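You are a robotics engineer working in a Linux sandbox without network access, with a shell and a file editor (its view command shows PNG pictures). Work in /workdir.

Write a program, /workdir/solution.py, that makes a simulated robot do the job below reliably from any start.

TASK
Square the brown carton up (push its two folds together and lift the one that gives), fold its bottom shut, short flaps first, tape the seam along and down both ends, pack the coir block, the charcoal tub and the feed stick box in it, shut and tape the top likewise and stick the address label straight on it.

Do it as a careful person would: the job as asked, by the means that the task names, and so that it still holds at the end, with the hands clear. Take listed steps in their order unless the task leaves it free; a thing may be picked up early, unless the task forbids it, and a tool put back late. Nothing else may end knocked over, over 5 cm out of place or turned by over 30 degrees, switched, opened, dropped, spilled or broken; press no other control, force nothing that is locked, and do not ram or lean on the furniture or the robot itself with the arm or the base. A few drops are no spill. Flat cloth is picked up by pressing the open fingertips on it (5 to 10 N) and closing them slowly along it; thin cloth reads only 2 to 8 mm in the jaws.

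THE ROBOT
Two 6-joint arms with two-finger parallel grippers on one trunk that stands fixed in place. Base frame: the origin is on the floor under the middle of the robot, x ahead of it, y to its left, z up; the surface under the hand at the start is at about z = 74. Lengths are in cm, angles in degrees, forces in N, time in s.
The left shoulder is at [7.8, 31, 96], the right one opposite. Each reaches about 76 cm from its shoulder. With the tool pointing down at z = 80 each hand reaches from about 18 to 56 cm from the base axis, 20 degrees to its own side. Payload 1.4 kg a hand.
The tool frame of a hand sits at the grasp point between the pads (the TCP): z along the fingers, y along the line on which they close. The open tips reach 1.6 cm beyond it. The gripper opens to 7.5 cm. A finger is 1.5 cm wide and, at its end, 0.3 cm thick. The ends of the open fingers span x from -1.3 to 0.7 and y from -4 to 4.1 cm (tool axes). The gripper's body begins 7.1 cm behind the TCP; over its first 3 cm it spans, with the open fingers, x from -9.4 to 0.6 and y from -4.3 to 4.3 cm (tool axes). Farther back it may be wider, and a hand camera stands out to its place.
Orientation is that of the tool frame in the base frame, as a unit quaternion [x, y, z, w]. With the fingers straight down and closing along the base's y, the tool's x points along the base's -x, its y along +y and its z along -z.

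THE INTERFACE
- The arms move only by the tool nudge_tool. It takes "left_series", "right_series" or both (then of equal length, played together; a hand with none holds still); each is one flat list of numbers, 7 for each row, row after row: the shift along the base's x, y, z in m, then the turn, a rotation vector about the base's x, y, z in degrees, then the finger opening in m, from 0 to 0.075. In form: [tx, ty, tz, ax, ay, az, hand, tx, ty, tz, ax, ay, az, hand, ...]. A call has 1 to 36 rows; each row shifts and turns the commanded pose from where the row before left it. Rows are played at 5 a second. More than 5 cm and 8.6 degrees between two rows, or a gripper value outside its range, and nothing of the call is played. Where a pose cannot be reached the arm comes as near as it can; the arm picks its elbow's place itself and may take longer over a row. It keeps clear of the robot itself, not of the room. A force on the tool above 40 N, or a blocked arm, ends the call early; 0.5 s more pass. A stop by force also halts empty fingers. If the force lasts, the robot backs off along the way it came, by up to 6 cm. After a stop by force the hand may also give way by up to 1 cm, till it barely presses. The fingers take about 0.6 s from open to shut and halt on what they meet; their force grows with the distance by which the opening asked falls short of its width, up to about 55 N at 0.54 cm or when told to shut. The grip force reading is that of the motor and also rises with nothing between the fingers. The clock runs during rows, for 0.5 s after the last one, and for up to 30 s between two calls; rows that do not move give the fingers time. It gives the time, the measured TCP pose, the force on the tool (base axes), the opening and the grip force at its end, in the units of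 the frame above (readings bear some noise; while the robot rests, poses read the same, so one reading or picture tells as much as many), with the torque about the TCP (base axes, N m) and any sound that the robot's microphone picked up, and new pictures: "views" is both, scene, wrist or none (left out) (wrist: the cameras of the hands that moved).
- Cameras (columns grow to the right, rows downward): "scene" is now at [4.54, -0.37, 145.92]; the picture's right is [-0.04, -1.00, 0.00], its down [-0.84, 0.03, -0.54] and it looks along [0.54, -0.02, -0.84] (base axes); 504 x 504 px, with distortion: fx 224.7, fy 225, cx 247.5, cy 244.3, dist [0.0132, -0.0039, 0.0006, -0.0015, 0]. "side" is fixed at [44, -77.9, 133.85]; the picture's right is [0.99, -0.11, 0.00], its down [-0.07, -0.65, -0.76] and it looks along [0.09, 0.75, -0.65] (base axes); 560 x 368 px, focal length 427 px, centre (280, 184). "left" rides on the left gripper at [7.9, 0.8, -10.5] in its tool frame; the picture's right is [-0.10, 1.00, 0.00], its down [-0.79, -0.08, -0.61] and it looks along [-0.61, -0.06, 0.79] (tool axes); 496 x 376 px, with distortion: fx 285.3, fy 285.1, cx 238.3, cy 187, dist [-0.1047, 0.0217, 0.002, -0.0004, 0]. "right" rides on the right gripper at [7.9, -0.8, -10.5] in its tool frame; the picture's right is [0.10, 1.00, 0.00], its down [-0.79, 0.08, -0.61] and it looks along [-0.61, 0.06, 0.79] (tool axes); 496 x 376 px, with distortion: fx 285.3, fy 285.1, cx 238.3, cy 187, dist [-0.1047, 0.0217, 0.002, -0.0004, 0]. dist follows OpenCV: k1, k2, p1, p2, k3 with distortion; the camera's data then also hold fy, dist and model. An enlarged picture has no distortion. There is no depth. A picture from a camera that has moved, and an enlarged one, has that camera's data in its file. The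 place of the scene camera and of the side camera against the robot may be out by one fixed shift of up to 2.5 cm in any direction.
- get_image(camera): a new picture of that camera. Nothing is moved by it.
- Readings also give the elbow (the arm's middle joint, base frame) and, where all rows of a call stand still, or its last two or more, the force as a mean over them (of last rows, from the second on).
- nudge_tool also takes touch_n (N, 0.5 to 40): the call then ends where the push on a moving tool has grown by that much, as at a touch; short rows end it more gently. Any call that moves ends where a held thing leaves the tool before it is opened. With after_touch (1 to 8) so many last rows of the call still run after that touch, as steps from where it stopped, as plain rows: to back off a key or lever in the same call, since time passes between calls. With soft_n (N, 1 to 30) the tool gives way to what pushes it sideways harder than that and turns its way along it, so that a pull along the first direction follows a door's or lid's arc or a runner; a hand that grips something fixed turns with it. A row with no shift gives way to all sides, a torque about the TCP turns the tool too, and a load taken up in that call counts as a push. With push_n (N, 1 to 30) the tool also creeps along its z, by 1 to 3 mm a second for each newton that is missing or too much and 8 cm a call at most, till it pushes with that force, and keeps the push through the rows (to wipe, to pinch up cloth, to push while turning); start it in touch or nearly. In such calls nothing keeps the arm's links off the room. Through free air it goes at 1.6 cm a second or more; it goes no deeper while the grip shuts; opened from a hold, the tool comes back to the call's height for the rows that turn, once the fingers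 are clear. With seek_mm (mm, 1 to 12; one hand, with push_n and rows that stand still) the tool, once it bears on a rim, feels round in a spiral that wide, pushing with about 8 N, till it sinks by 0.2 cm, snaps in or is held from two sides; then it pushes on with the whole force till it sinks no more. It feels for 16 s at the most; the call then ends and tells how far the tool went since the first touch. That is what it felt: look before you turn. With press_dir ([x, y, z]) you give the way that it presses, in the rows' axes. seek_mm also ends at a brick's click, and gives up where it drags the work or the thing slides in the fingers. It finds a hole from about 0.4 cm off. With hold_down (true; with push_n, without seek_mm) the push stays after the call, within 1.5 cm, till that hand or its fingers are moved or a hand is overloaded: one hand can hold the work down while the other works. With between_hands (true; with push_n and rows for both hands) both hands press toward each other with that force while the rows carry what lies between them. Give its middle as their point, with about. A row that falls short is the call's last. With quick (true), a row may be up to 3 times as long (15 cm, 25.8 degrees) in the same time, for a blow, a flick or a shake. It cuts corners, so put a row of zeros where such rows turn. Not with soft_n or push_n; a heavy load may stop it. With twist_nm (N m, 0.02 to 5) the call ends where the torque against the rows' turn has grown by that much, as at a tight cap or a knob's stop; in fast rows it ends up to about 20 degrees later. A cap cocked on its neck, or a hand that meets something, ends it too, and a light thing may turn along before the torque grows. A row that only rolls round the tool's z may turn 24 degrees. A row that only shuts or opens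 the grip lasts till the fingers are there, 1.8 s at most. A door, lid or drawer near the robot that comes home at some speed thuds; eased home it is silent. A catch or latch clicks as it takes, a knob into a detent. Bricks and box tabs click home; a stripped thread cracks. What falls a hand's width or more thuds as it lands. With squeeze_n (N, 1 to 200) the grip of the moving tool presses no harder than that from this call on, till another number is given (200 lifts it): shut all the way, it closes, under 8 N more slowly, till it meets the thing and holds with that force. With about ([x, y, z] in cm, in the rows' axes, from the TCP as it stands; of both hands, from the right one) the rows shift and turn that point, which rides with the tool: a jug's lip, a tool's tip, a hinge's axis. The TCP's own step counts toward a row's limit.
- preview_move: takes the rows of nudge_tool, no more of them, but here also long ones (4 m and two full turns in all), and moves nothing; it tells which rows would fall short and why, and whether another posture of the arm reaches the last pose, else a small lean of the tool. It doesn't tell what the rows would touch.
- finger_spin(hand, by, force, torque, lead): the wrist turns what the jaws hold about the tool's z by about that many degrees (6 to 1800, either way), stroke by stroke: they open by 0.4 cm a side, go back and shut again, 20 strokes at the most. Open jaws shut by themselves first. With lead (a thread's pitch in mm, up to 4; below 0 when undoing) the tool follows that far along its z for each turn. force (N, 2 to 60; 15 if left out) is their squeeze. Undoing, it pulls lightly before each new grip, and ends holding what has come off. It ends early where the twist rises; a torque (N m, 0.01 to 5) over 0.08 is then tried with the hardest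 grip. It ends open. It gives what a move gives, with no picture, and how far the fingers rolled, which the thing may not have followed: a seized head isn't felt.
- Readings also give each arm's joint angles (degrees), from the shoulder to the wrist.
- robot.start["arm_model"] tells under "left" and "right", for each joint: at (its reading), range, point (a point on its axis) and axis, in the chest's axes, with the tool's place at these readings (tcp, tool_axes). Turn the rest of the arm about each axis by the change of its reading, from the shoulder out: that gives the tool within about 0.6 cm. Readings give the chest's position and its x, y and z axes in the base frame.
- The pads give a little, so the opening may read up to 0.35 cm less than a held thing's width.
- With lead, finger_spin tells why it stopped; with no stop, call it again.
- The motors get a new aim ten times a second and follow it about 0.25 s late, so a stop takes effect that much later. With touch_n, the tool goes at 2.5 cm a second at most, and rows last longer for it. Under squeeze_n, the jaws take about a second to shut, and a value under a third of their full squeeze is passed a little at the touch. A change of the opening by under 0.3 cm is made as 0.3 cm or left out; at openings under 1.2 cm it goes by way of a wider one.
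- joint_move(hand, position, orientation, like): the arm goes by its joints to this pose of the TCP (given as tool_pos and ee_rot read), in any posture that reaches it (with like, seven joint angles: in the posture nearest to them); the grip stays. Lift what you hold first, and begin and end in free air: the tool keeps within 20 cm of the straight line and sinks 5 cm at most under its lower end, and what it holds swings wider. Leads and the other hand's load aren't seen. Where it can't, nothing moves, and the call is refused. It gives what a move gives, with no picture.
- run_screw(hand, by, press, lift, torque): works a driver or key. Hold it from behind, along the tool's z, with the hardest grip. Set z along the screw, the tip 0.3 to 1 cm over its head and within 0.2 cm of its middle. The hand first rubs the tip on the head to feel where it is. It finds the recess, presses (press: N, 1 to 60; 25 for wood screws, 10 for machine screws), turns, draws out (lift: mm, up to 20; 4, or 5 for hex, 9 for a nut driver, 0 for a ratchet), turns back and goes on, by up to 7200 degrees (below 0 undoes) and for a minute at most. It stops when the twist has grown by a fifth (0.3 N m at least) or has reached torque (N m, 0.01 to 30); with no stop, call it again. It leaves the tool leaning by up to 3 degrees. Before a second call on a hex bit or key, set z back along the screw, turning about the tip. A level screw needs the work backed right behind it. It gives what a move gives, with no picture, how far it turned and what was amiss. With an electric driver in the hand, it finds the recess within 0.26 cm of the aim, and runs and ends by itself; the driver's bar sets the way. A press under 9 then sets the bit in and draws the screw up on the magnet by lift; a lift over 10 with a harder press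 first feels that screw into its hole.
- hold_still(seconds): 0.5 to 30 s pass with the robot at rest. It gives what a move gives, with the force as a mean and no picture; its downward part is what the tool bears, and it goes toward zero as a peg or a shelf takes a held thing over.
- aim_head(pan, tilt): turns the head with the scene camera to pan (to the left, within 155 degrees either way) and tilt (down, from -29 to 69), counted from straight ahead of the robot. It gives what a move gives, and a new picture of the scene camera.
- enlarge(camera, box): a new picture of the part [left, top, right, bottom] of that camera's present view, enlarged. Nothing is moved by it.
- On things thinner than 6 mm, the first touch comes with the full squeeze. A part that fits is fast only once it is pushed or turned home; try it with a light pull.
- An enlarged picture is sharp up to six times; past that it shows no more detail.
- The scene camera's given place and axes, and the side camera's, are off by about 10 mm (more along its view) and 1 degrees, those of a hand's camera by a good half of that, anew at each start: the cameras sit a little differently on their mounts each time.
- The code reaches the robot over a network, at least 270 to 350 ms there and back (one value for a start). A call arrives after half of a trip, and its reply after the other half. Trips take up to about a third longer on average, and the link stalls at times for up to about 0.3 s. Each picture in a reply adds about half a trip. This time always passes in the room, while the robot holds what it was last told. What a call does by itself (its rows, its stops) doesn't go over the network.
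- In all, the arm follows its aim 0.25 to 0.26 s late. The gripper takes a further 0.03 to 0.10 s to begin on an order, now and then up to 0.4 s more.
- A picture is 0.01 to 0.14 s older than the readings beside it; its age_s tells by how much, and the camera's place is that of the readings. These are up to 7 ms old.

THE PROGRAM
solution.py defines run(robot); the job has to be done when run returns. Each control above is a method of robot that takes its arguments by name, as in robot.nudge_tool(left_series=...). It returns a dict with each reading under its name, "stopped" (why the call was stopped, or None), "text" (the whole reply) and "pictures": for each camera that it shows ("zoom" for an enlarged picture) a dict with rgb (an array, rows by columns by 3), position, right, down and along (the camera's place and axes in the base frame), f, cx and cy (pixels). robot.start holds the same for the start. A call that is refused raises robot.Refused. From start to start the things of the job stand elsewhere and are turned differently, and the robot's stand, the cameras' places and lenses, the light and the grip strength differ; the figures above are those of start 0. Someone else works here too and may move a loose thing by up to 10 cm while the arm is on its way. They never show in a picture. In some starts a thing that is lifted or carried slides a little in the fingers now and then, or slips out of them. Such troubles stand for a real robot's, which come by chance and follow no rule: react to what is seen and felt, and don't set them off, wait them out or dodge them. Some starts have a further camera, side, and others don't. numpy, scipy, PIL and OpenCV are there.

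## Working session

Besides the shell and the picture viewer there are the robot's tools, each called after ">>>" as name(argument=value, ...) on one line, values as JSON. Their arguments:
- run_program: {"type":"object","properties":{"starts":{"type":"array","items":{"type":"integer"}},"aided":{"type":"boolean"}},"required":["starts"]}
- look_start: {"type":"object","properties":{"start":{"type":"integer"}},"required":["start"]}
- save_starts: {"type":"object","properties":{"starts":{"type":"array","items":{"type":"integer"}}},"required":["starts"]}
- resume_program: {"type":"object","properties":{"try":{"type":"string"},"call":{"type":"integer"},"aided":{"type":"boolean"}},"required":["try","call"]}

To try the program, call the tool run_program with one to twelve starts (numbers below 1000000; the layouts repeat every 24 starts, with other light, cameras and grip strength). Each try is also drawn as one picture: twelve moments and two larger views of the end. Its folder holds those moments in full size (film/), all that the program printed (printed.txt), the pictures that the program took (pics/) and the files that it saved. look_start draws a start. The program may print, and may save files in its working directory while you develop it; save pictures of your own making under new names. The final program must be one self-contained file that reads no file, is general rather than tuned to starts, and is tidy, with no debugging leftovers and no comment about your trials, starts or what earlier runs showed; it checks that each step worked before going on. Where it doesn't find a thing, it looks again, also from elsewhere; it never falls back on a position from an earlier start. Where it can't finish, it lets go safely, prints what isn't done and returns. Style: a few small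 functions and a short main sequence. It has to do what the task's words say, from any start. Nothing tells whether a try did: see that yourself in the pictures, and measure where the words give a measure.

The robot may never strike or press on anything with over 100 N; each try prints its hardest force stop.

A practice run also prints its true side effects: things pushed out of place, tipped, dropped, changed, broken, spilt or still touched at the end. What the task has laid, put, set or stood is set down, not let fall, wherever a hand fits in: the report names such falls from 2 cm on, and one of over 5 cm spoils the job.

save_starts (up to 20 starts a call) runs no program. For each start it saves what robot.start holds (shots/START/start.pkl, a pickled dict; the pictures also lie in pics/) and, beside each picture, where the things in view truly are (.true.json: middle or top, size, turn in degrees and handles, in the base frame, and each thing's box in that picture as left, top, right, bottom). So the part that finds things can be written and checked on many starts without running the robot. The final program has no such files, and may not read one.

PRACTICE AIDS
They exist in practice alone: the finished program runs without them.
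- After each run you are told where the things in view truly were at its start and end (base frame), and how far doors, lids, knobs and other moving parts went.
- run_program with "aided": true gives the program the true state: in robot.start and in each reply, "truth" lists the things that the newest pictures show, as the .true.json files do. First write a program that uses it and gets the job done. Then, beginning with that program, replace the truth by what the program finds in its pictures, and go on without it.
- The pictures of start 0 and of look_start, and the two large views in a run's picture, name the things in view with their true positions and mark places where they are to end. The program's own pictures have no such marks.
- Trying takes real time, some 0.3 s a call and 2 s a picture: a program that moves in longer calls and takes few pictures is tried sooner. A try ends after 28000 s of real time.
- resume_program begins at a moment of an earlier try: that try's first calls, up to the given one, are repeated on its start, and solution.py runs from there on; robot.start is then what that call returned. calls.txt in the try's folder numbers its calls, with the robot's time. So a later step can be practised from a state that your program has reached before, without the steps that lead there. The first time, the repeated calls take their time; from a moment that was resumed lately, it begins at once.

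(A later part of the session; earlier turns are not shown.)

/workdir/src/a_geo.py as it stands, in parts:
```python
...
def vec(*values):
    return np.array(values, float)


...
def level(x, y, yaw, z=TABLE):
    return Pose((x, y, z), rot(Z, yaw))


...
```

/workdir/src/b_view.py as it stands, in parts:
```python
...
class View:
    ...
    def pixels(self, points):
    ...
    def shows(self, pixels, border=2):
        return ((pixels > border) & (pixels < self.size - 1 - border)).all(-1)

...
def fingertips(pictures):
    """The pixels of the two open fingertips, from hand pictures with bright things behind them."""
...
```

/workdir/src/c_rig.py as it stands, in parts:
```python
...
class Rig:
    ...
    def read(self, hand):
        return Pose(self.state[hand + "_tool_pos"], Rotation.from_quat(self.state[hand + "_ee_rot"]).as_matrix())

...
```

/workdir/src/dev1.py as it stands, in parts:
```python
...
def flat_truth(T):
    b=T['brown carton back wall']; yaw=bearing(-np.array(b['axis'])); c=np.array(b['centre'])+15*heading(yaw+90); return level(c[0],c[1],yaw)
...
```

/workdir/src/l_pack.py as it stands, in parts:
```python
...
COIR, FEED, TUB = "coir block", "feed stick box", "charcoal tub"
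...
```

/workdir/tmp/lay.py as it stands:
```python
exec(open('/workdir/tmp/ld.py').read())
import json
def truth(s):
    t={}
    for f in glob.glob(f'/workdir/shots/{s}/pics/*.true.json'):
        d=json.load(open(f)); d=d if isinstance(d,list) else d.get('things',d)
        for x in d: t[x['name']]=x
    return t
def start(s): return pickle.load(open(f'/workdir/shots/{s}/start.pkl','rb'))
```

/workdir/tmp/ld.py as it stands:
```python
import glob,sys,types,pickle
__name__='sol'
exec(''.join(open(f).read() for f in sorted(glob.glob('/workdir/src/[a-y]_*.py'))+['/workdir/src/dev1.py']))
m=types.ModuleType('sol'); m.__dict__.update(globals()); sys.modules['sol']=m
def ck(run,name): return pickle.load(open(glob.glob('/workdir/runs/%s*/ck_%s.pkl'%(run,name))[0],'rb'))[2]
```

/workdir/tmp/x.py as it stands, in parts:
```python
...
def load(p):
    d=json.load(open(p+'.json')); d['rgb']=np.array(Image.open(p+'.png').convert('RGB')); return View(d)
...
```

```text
ValueError: zero-size array to reduction operation maximum which has no identity

start 21: the program ran to its end; ended at 109 s after 41 calls; force stops 0; side effects: none; picture: runs/071_start21/film.png
truly, at the start (base frame, cm): brown carton middle [53.0, -24.5, 74.2], turned -90.0 degrees; coir block middle [44.0, -7.0, 75.8], turned -2.0 degrees; brown carton inside top [48.5, -24.5, 81.8], turned -90.0 degrees; charcoal tub middle [38.4, 4.4, 76.8], turned -84.0 degrees; feed stick box middle [56.0, -6.4, 75.5], turned 76.0 degrees; address label middle [64.5, -3.0, 81.5], turned -90.0 degrees; brown carton left bottom flap middle [44.5, -21.0, 74.8], turned to 0.0 degrees (shut 90.0, open 0.0); brown carton front bottom flap middle [44.1, -24.5, 74.2], turned to 0.0 degrees (shut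 90.0, open 0.0); brown carton back bottom flap middle [44.1, -39.5, 75.1], turned to 0.0 degrees (shut 90.0, open 0.0); brown carton left wall middle [53.0, -21.0, 74.8], turned to 2.0 degrees (shut 90.0, open 0.0); brown carton back wall middle [53.0, -39.5, 75.1], turned to 178.0 degrees (shut 90.0, open 0.0); brown carton left top flap middle [61.5, -21.0, 74.8], turned to 0.0 degrees (shut 90.0, open 0.0); brown carton front top flap middle [61.9, -24.5, 74.2], turned to 0.0 degrees (shut 90.0, open 0.0); brown carton back top flap middle [61.9, -39.5, 75.1], turned to 0.0 degrees (shut 90.0, open 0.0)
truly, at the end (base frame, cm): brown carton middle [53.0, -24.5, 74.2], turned -90.0 degrees; coir block middle [44.0, -7.0, 75.8], turned -2.0 degrees; brown carton inside top [48.5, -24.5, 81.8], turned -90.0 degrees; charcoal tub middle [38.4, 4.4, 76.8], turned -84.0 degrees; feed stick box middle [56.0, -6.4, 75.5], turned 76.0 degrees; address label middle [64.5, -3.0, 81.5], turned -90.0 degrees; brown carton back bottom flap middle [44.1, -39.5, 75.1], turned to 0.0 degrees (shut 90.0, open 0.0); brown carton right bottom flap middle [44.5, -43.0, 74.4], turned to -0.0 degrees (shut 90.0, open 0.0); brown carton front bottom flap middle [44.1, -24.5, 74.2], turned to 0.0 degrees (shut 90.0, open 0.0); brown carton back wall middle [53.0, -39.5, 75.1], turned to 178.0 degrees (shut 90.0, open 0.0); brown carton left bottom flap middle [44.5, -21.0, 74.8], turned to 0.0 degrees (shut 90.0, open 0.0); brown carton left wall middle [53.0, -21.0, 74.8], turned to 2.0 degrees (shut 90.0, open 0.0); green tape gun middle [54.7, -60.2, 76.9], turned 4.0 degrees
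truly, parts that move: brown carton left bottom flap turns from 90 (shut) to 0 (open) degrees: 0 at the start, 0 to 0 on the way, 0 at the end; brown carton front bottom flap turns from 90 (shut) to 0 (open) degrees: 0 at the start, 0 to 0 on the way, 0 at the end; brown carton back bottom flap turns from 90 (shut) to 0 (open) degrees: 0 at the start, 0 to 0 on the way, 0 at the end; brown carton left wall turns from 90 (shut) to 0 (open) degrees: 2 at the start, 2 to 2 on the way, 2 at the end; brown carton back wall turns from 90 (shut) to 0 (open) degrees: 178 at the start, 178 to 178 on the way, 178 at the end; brown carton left top flap turns from 90 (shut) to 0 (open) degrees: 0 at the start, 0 to 0 on the way, 0 at the end; brown carton front top flap turns from 90 (shut) to 0 (open) degrees: 0 at the start, 0 to 0 on the way, 0 at the end; brown carton back top flap turns from 90 (shut) to 0 (open) degrees: 0 at the start, 0 to 0 on the way, 0 at the end
flat P(53.1,-24.8,74.0;-0) true P(53.0,-24.5,74.0;0) ...............
-- collect done, call 40, t 103

start 22: the program ran to its end; ended at 114 s after 42 calls; force stops 0; side effects: none; picture: runs/071_start22/film.png
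truly, at the start (base frame, cm): brown carton middle [40.2, -21.0, 74.2], turned -83.0 degrees; coir block middle [35.2, -0.3, 75.8], turned 81.0 degrees; brown carton inside top [35.8, -21.5, 81.8], turned -83.0 degrees; charcoal tub middle [37.1, 10.2, 76.8], turned -89.0 degrees; feed stick box middle [46.3, -1.5, 75.5], turned 116.0 degrees; address label middle [60.4, -0.5, 81.5], turned -102.0 degrees; brown carton left bottom flap middle [31.4, -18.4, 74.8], turned to 0.0 degrees (shut 90.0, open 0.0); brown carton front bottom flap middle [31.4, -22.0, 74.2], turned to 0.0 degrees (shut 90.0, open 0.0); brown carton left wall middle [39.8, -17.5, 74.8], turned to 2.0 degrees (shut 90.0, open 0.0); brown carton back bottom flap middle [33.1, -36.9, 75.1], turned to 0.0 degrees (shut 90.0, open 0.0); brown carton back wall middle [41.9, -35.8, 75.1], turned to 178.0 degrees (shut 90.0, open 0.0); brown carton left top flap middle [48.2, -16.5, 74.8], turned to 0.0 degrees (shut 90.0, open 0.0); brown carton front top flap middle [49.0, -19.9, 74.2], turned to 0.0 degrees (shut 90.0, open 0.0); brown carton back top flap middle [50.7, -34.8, 75.1], turned to 0.0 degrees (shut 90.0, open 0.0); label feeder middle [62.9, -1.1, 77.7], turned -102.0 degrees; green tape gun middle [50.2, -55.0, 76.9], turned 15.0 degrees
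truly, at the end (base frame, cm): brown carton middle [40.2, -21.0, 74.2], turned -83.0 degrees; coir block middle [35.2, -0.3, 75.8], turned 81.0 degrees; brown carton inside top [35.8, -21.5, 81.8], turned -83.0 degrees; charcoal tub middle [37.1, 10.2, 76.8], turned -89.0 degrees; feed stick box middle [46.3, -1.5, 75.5], turned 116.0 degrees; address label middle [60.4, -0.5, 81.5], turned -102.0 degrees; brown carton back bottom flap middle [33.1, -36.9, 75.1], turned to 0.0 degrees (shut 90.0, open 0.0); brown carton back wall middle [41.9, -35.8, 75.1], turned to 178.0 degrees (shut 90.0, open 0.0); brown carton front bottom flap middle [31.4, -22.0, 74.2], turned to 0.0 degrees (shut 90.0, open 0.0); brown carton left bottom flap middle [31.4, -18.4, 74.8], turned to 0.0 degrees (shut 90.0, open 0.0); brown carton back top flap middle [50.7, -34.8, 75.1], turned to 0.0 degrees (shut 90.0, open 0.0); green tape gun middle [50.2, -55.0, 76.9], turned 15.0 degrees; brown carton left wall middle [39.8, -17.5, 74.8], turned to 2.0 degrees (shut 90.0, open 0.0); brown carton front top flap middle [49.0, -19.9, 74.2], turned to 0.0 degrees (shut 90.0, open 0.0); brown carton left top flap middle [48.2, -16.5, 74.8], turned to 0.0 degrees (shut 90.0, open 0.0)
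truly, parts that move: brown carton left bottom flap turns from 90 (shut) to 0 (open) degrees: 0 at the start, 0 to 0 on the way, 0 at the end; brown carton front bottom flap turns from 90 (shut) to 0 (open) degrees: 0 at the start, 0 to 0 on the way, 0 at the end; brown carton left wall turns from 90 (shut) to 0 (open) degrees: 2 at the start, 2 to 2 on the way, 2 at the end; brown carton back bottom flap turns from 90 (shut) to 0 (open) degrees: 0 at the start, 0 to 0 on the way, 0 at the end; brown carton back wall turns from 90 (shut) to 0 (open) degrees: 178 at the start, 178 to 178 on the way, 178 at the end; brown carton left top flap turns from 90 (shut) to 0 (open) degrees: 0 at the start, 0 to 0 on the way, 0 at the end; brown carton front top flap turns from 90 (shut) to 0 (open) degrees: 0 at the start, 0 to 0 on the way, 0 at the end; brown carton back top flap turns from 90 (shut) to 0 (open) degrees: 0 at the start, 0 to 0 on the way, 0 at the end
flat P(40.2,-21.0,74.0;6) true P(40.2,-20.9,74.0;6) ..xx.xx........
-- collect done, call 41, t 108

start 23: the program ran to its end; ended at 112 s after 41 calls; force stops 0; side effects: none; picture: runs/071_start23/film.png
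truly, at the start (base frame, cm): coir block middle [48.5, -7.2, 75.8], turned 0.0 degrees; brown carton inside top [48.6, -24.4, 81.8], turned -86.0 degrees; charcoal tub middle [40.3, 1.4, 76.8], turned -80.0 degrees; feed stick box middle [53.8, 1.9, 75.5], turned -166.0 degrees; address label middle [66.6, -2.1, 81.5], turned -86.0 degrees; brown carton left bottom flap middle [44.3, -21.2, 74.8], turned to 0.0 degrees (shut 90.0, open 0.0); brown carton front bottom flap middle [44.2, -24.7, 74.2], turned to 0.0 degrees (shut 90.0, open 0.0); brown carton back bottom flap middle [45.4, -39.7, 75.1], turned to 0.0 degrees (shut 90.0, open 0.0); brown carton left wall middle [52.8, -20.5, 74.8], turned to 2.0 degrees (shut 90.0, open 0.0); brown carton right bottom flap middle [46.1, -43.1, 74.4], turned to -0.0 degrees (shut 90.0, open 0.0); brown carton back wall middle [54.2, -39.0, 75.1], turned to 178.0 degrees (shut 90.0, open 0.0); brown carton right wall middle [54.5, -42.5, 74.4], turned to 2.0 degrees (shut 90.0, open 0.0); brown carton left top flap middle [61.3, -19.9, 74.8], turned to 0.0 degrees (shut 90.0, open 0.0); brown carton front top flap middle [61.9, -23.3, 74.2], turned to 0.0 degrees (shut 90.0, open 0.0); brown carton back top flap middle [63.1, -38.3, 75.1], turned to 0.0 degrees (shut 90.0, open 0.0); brown carton right top flap middle [63.0, -41.8, 74.4], turned to -0.0 degrees (shut 90.0, open 0.0)
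truly, at the end (base frame, cm): brown carton middle [53.1, -24.0, 74.2], turned -86.0 degrees; coir block middle [48.5, -7.2, 75.8], turned 0.0 degrees; brown carton inside top [48.6, -24.4, 81.8], turned -86.0 degrees; charcoal tub middle [40.3, 1.4, 76.8], turned -80.0 degrees; feed stick box middle [53.8, 1.9, 75.5], turned -166.0 degrees; address label middle [66.6, -2.1, 81.5], turned -86.0 degrees; brown carton back bottom flap middle [45.4, -39.7, 75.1], turned to 0.0 degrees (shut 90.0, open 0.0); brown carton right bottom flap middle [46.1, -43.1, 74.4], turned to -0.0 degrees (shut 90.0, open 0.0); brown carton front bottom flap middle [44.2, -24.7, 74.2], turned to 0.0 degrees (shut 90.0, open 0.0); brown carton left bottom flap middle [44.3, -21.2, 74.8], turned to 0.0 degrees (shut 90.0, open 0.0); brown carton back wall middle [54.2, -39.0, 75.1], turned to 178.0 degrees (shut 90.0, open 0.0); brown carton right wall middle [54.5, -42.5, 74.4], turned to 2.0 degrees (shut 90.0, open 0.0); brown carton left wall middle [52.8, -20.5, 74.8], turned to 2.0 degrees (shut 90.0, open 0.0)
truly, parts that move: brown carton left bottom flap turns from 90 (shut) to 0 (open) degrees: 0 at the start, 0 to 0 on the way, 0 at the end; brown carton front bottom flap turns from 90 (shut) to 0 (open) degrees: 0 at the start, 0 to 0 on the way, 0 at the end; brown carton back bottom flap turns from 90 (shut) to 0 (open) degrees: 0 at the start, 0 to 0 on the way, 0 at the end; brown carton left wall turns from 90 (shut) to 0 (open) degrees: 2 at the start, 2 to 2 on the way, 2 at the end; brown carton right bottom flap turns from 90 (shut) to 0 (open) degrees: -0 at the start, -0 to -0 on the way, -0 at the end; brown carton back wall turns from 90 (shut) to 0 (open)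 degrees: 178 at the start, 178 to 178 on the way, 178 at the end; brown carton right wall turns from 90 (shut) to 0 (open) degrees: 2 at the start, 2 to 2 on the way, 2 at the end; brown carton left top flap turns from 90 (shut) to 0 (open) degrees: 0 at the start, 0 to 0 on the way, 0 at the end
flat P(53.1,-24.2,74.0;4) true P(53.0,-24.0,74.0;5) ....x..........
-- collect done, call 40, t 107
```

```bash
cd /workdir; ls runs | tail -25 | tr '\n' ' '; du -sh runs; df -h . | tail -1
```

```text
069_start0 070_start0 070_start1 070_start10 070_start11 070_start2 070_start3 070_start4 070_start5 070_start6 070_start7 070_start8 070_start9 071_start12 071_start13 071_start14 071_start15 071_start16 071_start17 071_start18 071_start19 071_start20 071_start21 071_start22 071_start23 1.4G	runs
/dev/vda        252G  3.1G   79G   4% /
```

```bash
cd /workdir
cat >> tmp/lay.py <<'E'
def views(run): return pickle.load(open(glob.glob('/workdir/runs/%s/views.pkl'%run)[0],'rb'))
def dset(s): return views('07[01]_start%d'%s)
def tagged(V,tag): return [v for v in V if v.tag==tag]
def mont(ims,cols,scale=1,out='/workdir/tmp/a.png'):
    ims=[cv2.resize(i if i.ndim==3 else cv2.cvtColor(i,cv2.COLOR_GRAY2RGB),None,fx=scale,fy=scale,interpolation=cv2.INTER_AREA) for i in ims]
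    h=max(i.shape[0] for i in ims); w=max(i.shape[1] for i in ims); o=np.zeros((h*-(-len(ims)//cols),w*cols,3),np.uint8)
    for k,i in enumerate(ims): o[k//cols*h:k//cols*h+i.shape[0],k%cols*w:k%cols*w+i.shape[1]]=i
    cv2.imwrite(out,o[...,::-1])
E
cat > tmp/t1.py <<'E'
exec(open('/workdir/tmp/lay.py').read())
ims=[]
for s in (7,9,14,21):
    V=dset(s); ims+=[tagged(V,'area')[0].rgb]
for s in (7,9):
    V=dset(s); ims+=[tagged(V,t)[0].rgb for t in (COIR,TUB,'address label','green tape gun')]
mont(ims,4,.75)
E
python tmp/t1.py
```

```text
(no output)
```

View /workdir/tmp/a.png

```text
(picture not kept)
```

```bash
cd /workdir && cat > tmp/t1.py <<'E'
exec(open('/workdir/tmp/lay.py').read())
def neutral(rgb):
    px=rgb[::3,::3].reshape(-1,3).astype(np.float32)+1
    px=px[(px.max(1)>0.55*np.percentile(px.max(1),95))&(px.max(1)<250)]
    sat=1-px.min(1)/px.max(1)
    return np.median(px[sat<=np.percentile(sat,50)],0)
def feat(c,w): l=np.log((np.array(c,float)+3)/(w+3)); return np.array([l[0]-l[1],l[1]-l[2],l[1]])
R={}
for s in range(24):
    if s in(6,14,20): continue
    V=dset(s); t={}; [t.update(v.truth) for v in V]; F=flat_truth(t)
    for v in V:
        if v.tag=='whole': continue
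        w=neutral(v.rgb); im=cv2.blur(v.rgb,(3,3)); k='h' if v.source!='scene' else 's'
        def add(n,p,need=None):
            px=v.pixels(np.array(p,float))
            if v.shows(px) and (k=='s' or px[1]<150): R.setdefault((n,k),[]).append(feat(im[int(px[1]+.5),int(px[0]+.5)],w))
        add('card',F@vec(-9,5,1)); add('card',F@vec(9,-15,1)); add('table',F@vec(15,-7,0))
        for n,o in ((COIR,(4,0,1.8)),(FEED,(3.3,1.7,1.5)),(TUB,(0,0,2.8))):
            P=level(*t[n]['centre'][:2],t[n]['yaw'],t[n]['centre'][2]); add(n,P@vec(*o))
            if n==COIR: add('coirlabel',P@vec(2,2,1.8))
        if 'green tape gun' in t and s in(0,1,2,3,5,10,12,15,16,17):
            G=level(*t['green tape gun']['centre'][:2],t['green tape gun']['yaw']); add('hub',G@vec(3.75,.95+2.2,5.7)); add('roll',G@vec(3.75,.95+4.6,5.6)); add('handle',G@vec(-8,-1.7,4.6))
        L=level(*t['address label']['centre'][:2],t['address label']['yaw']+90,81.5); add('label',L@vec(-.7,-2,0)); add('feeder',L@vec(7.2,0,0))
        if k=='s': add('floor',(25,40,74))
for n,a in sorted(R.items()): print('%-18s'%' '.join(n),'%3d'%len(a),*np.percentile(a,(3,20,50,80,97),axis=0).T)
E
python tmp/t1.py
```

```text
card h             320 [0.09 0.17 0.19 0.2  0.23] [0.2  0.26 0.28 0.3  0.31] [-0.61 -0.27 -0.15 -0.08  0.03]
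card s             107 [0.17 0.19 0.2  0.21 0.23] [0.25 0.27 0.29 0.3  0.31] [-0.34 -0.24 -0.15 -0.11 -0.07]
charcoal tub h      19 [-0.05 -0.02  0.    0.01  0.04] [-0.07 -0.05 -0.03 -0.02  0.  ] [-1.29 -1.16 -1.08 -0.89 -0.8 ]
charcoal tub s      81 [-0.04 -0.02 -0.    0.01  0.02] [-0.1  -0.06 -0.04 -0.03 -0.02] [-1.15 -1.04 -0.93 -0.8  -0.66]
coir block h        41 [0.34 0.42 0.44 0.45 0.47] [0.3  0.43 0.46 0.48 0.51] [-0.85 -0.79 -0.74 -0.65 -0.57]
coir block s        95 [0.41 0.44 0.45 0.45 0.47] [0.4  0.45 0.47 0.48 0.5 ] [-0.83 -0.74 -0.67 -0.6  -0.51]
coirlabel h         35 [-0.02 -0.    0.02  0.03  0.09] [-0.06 -0.01  0.04  0.07  0.09] [-0.24  0.01  0.2   0.33  0.37]
coirlabel s         90 [-0.02  0.01  0.03  0.04  0.05] [-0.03  0.03  0.06  0.07  0.07] [0.2  0.32 0.4  0.44 0.51]
feed stick box h    20 [-0.02  0.07  0.15  0.17  0.26] [0.65 0.79 0.91 1.12 1.18] [-0.66  0.02  0.1   0.2   0.22]
feed stick box s    88 [-0.01  0.14  0.17  0.18  0.19] [0.   0.96 1.08 1.13 1.18] [-0.15  0.12  0.2   0.24  0.28]
feeder h            15 [-0.08 -0.07 -0.04 -0.03  0.01] [-0.11 -0.1  -0.09 -0.07 -0.02] [-0.9  -0.85 -0.73 -0.65 -0.51]
feeder s            42 [-0.09 -0.07 -0.06 -0.04 -0.02] [-0.13 -0.11 -0.1  -0.09 -0.08] [-0.91 -0.81 -0.76 -0.69 -0.64]
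handle h            18 [-0.54 -0.48 -0.37 -0.31 -0.21] [0.08 0.17 0.23 0.27 0.29] [-0.3  -0.25 -0.2  -0.06  0.03]
handle s            24 [-0.51 -0.49 -0.47 -0.41 -0.39] [0.23 0.26 0.27 0.29 0.31] [-0.45 -0.34 -0.28 -0.21 -0.17]
hub h               60 [-0.67 -0.56 -0.51 -0.5  -0.43] [0.1  0.27 0.3  0.31 0.39] [-0.64 -0.41 -0.22 -0.16 -0.03]
hub s               30 [-0.53 -0.52 -0.51 -0.51 -0.5 ] [0.28 0.29 0.31 0.31 0.33] [-0.31 -0.28 -0.23 -0.19 -0.14]
label h             22 [-0.06 -0.03 -0.02  0.    0.01] [-0.1  -0.08 -0.05 -0.02 -0.01] [0.19 0.21 0.3  0.39 0.49]
label s             49 [-0.03 -0.01  0.    0.01  0.03] [-0.08 -0.05 -0.03 -0.02  0.01] [0.22 0.34 0.42 0.47 0.53]
roll h              65 [0.15 0.22 0.33 0.36 0.4 ] [0.48 0.58 0.68 0.78 0.84] [-0.3  -0.26 -0.22 -0.17 -0.03]
roll s              30 [0.35 0.39 0.4  0.41 0.43] [0.71 0.78 0.81 0.83 0.85] [-0.33 -0.3  -0.27 -0.24 -0.2 ]
table h            162 [-0.1  -0.03 -0.01 -0.    0.01] [-0.07 -0.02 -0.01  0.    0.01] [-0.05  0.02  0.06  0.11  0.22]
table s             44 [-0.02 -0.01 -0.    0.01  0.01] [-0.02 -0.01 -0.    0.    0.01] [0.   0.02 0.05 0.08 0.12]
```

```bash
cd /workdir; ls; ls src tmp | head -150; wc -l src/*.py
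```

```text
b.py
m
pics
runs
shots
solution.py
src
start0
tmp
src:
a_geo.py
b_view.py
c_rig.py
cam.py
d_cal.py
dev0.py
dev1.py
e_plan.py
f_carton.py
g_job.py
harness.py
i_turn.py
j_flaps.py
k_tape.py
kin.py
l_pack.py
m_label.py
rec.py

tmp:
015_start1.png
015_start15.png
a.png
b.png
cal.pkl
cal.py
cal2.py
cal3.py
dry.py
e.py
e_flaps.py
e_old0.py
e_square.py
e_tape.py
feat.pkl
film.py
geo.py
last.sh
lay.py
ld.py
mont.py
o
p.py
sum.py
sweep.txt
t.py
t1.py
t2.py
t3.py
t4.py
x.py
  205 src/a_geo.py
  118 src/b_view.py
  107 src/c_rig.py
   40 src/cam.py
  116 src/d_cal.py
  107 src/dev0.py
  135 src/dev1.py
  159 src/e_plan.py
   69 src/f_carton.py
   44 src/g_job.py
   30 src/harness.py
   94 src/i_turn.py
   91 src/j_flaps.py
  196 src/k_tape.py
   96 src/kin.py
  136 src/l_pack.py
   59 src/m_label.py
   43 src/rec.py
 1845 total
```

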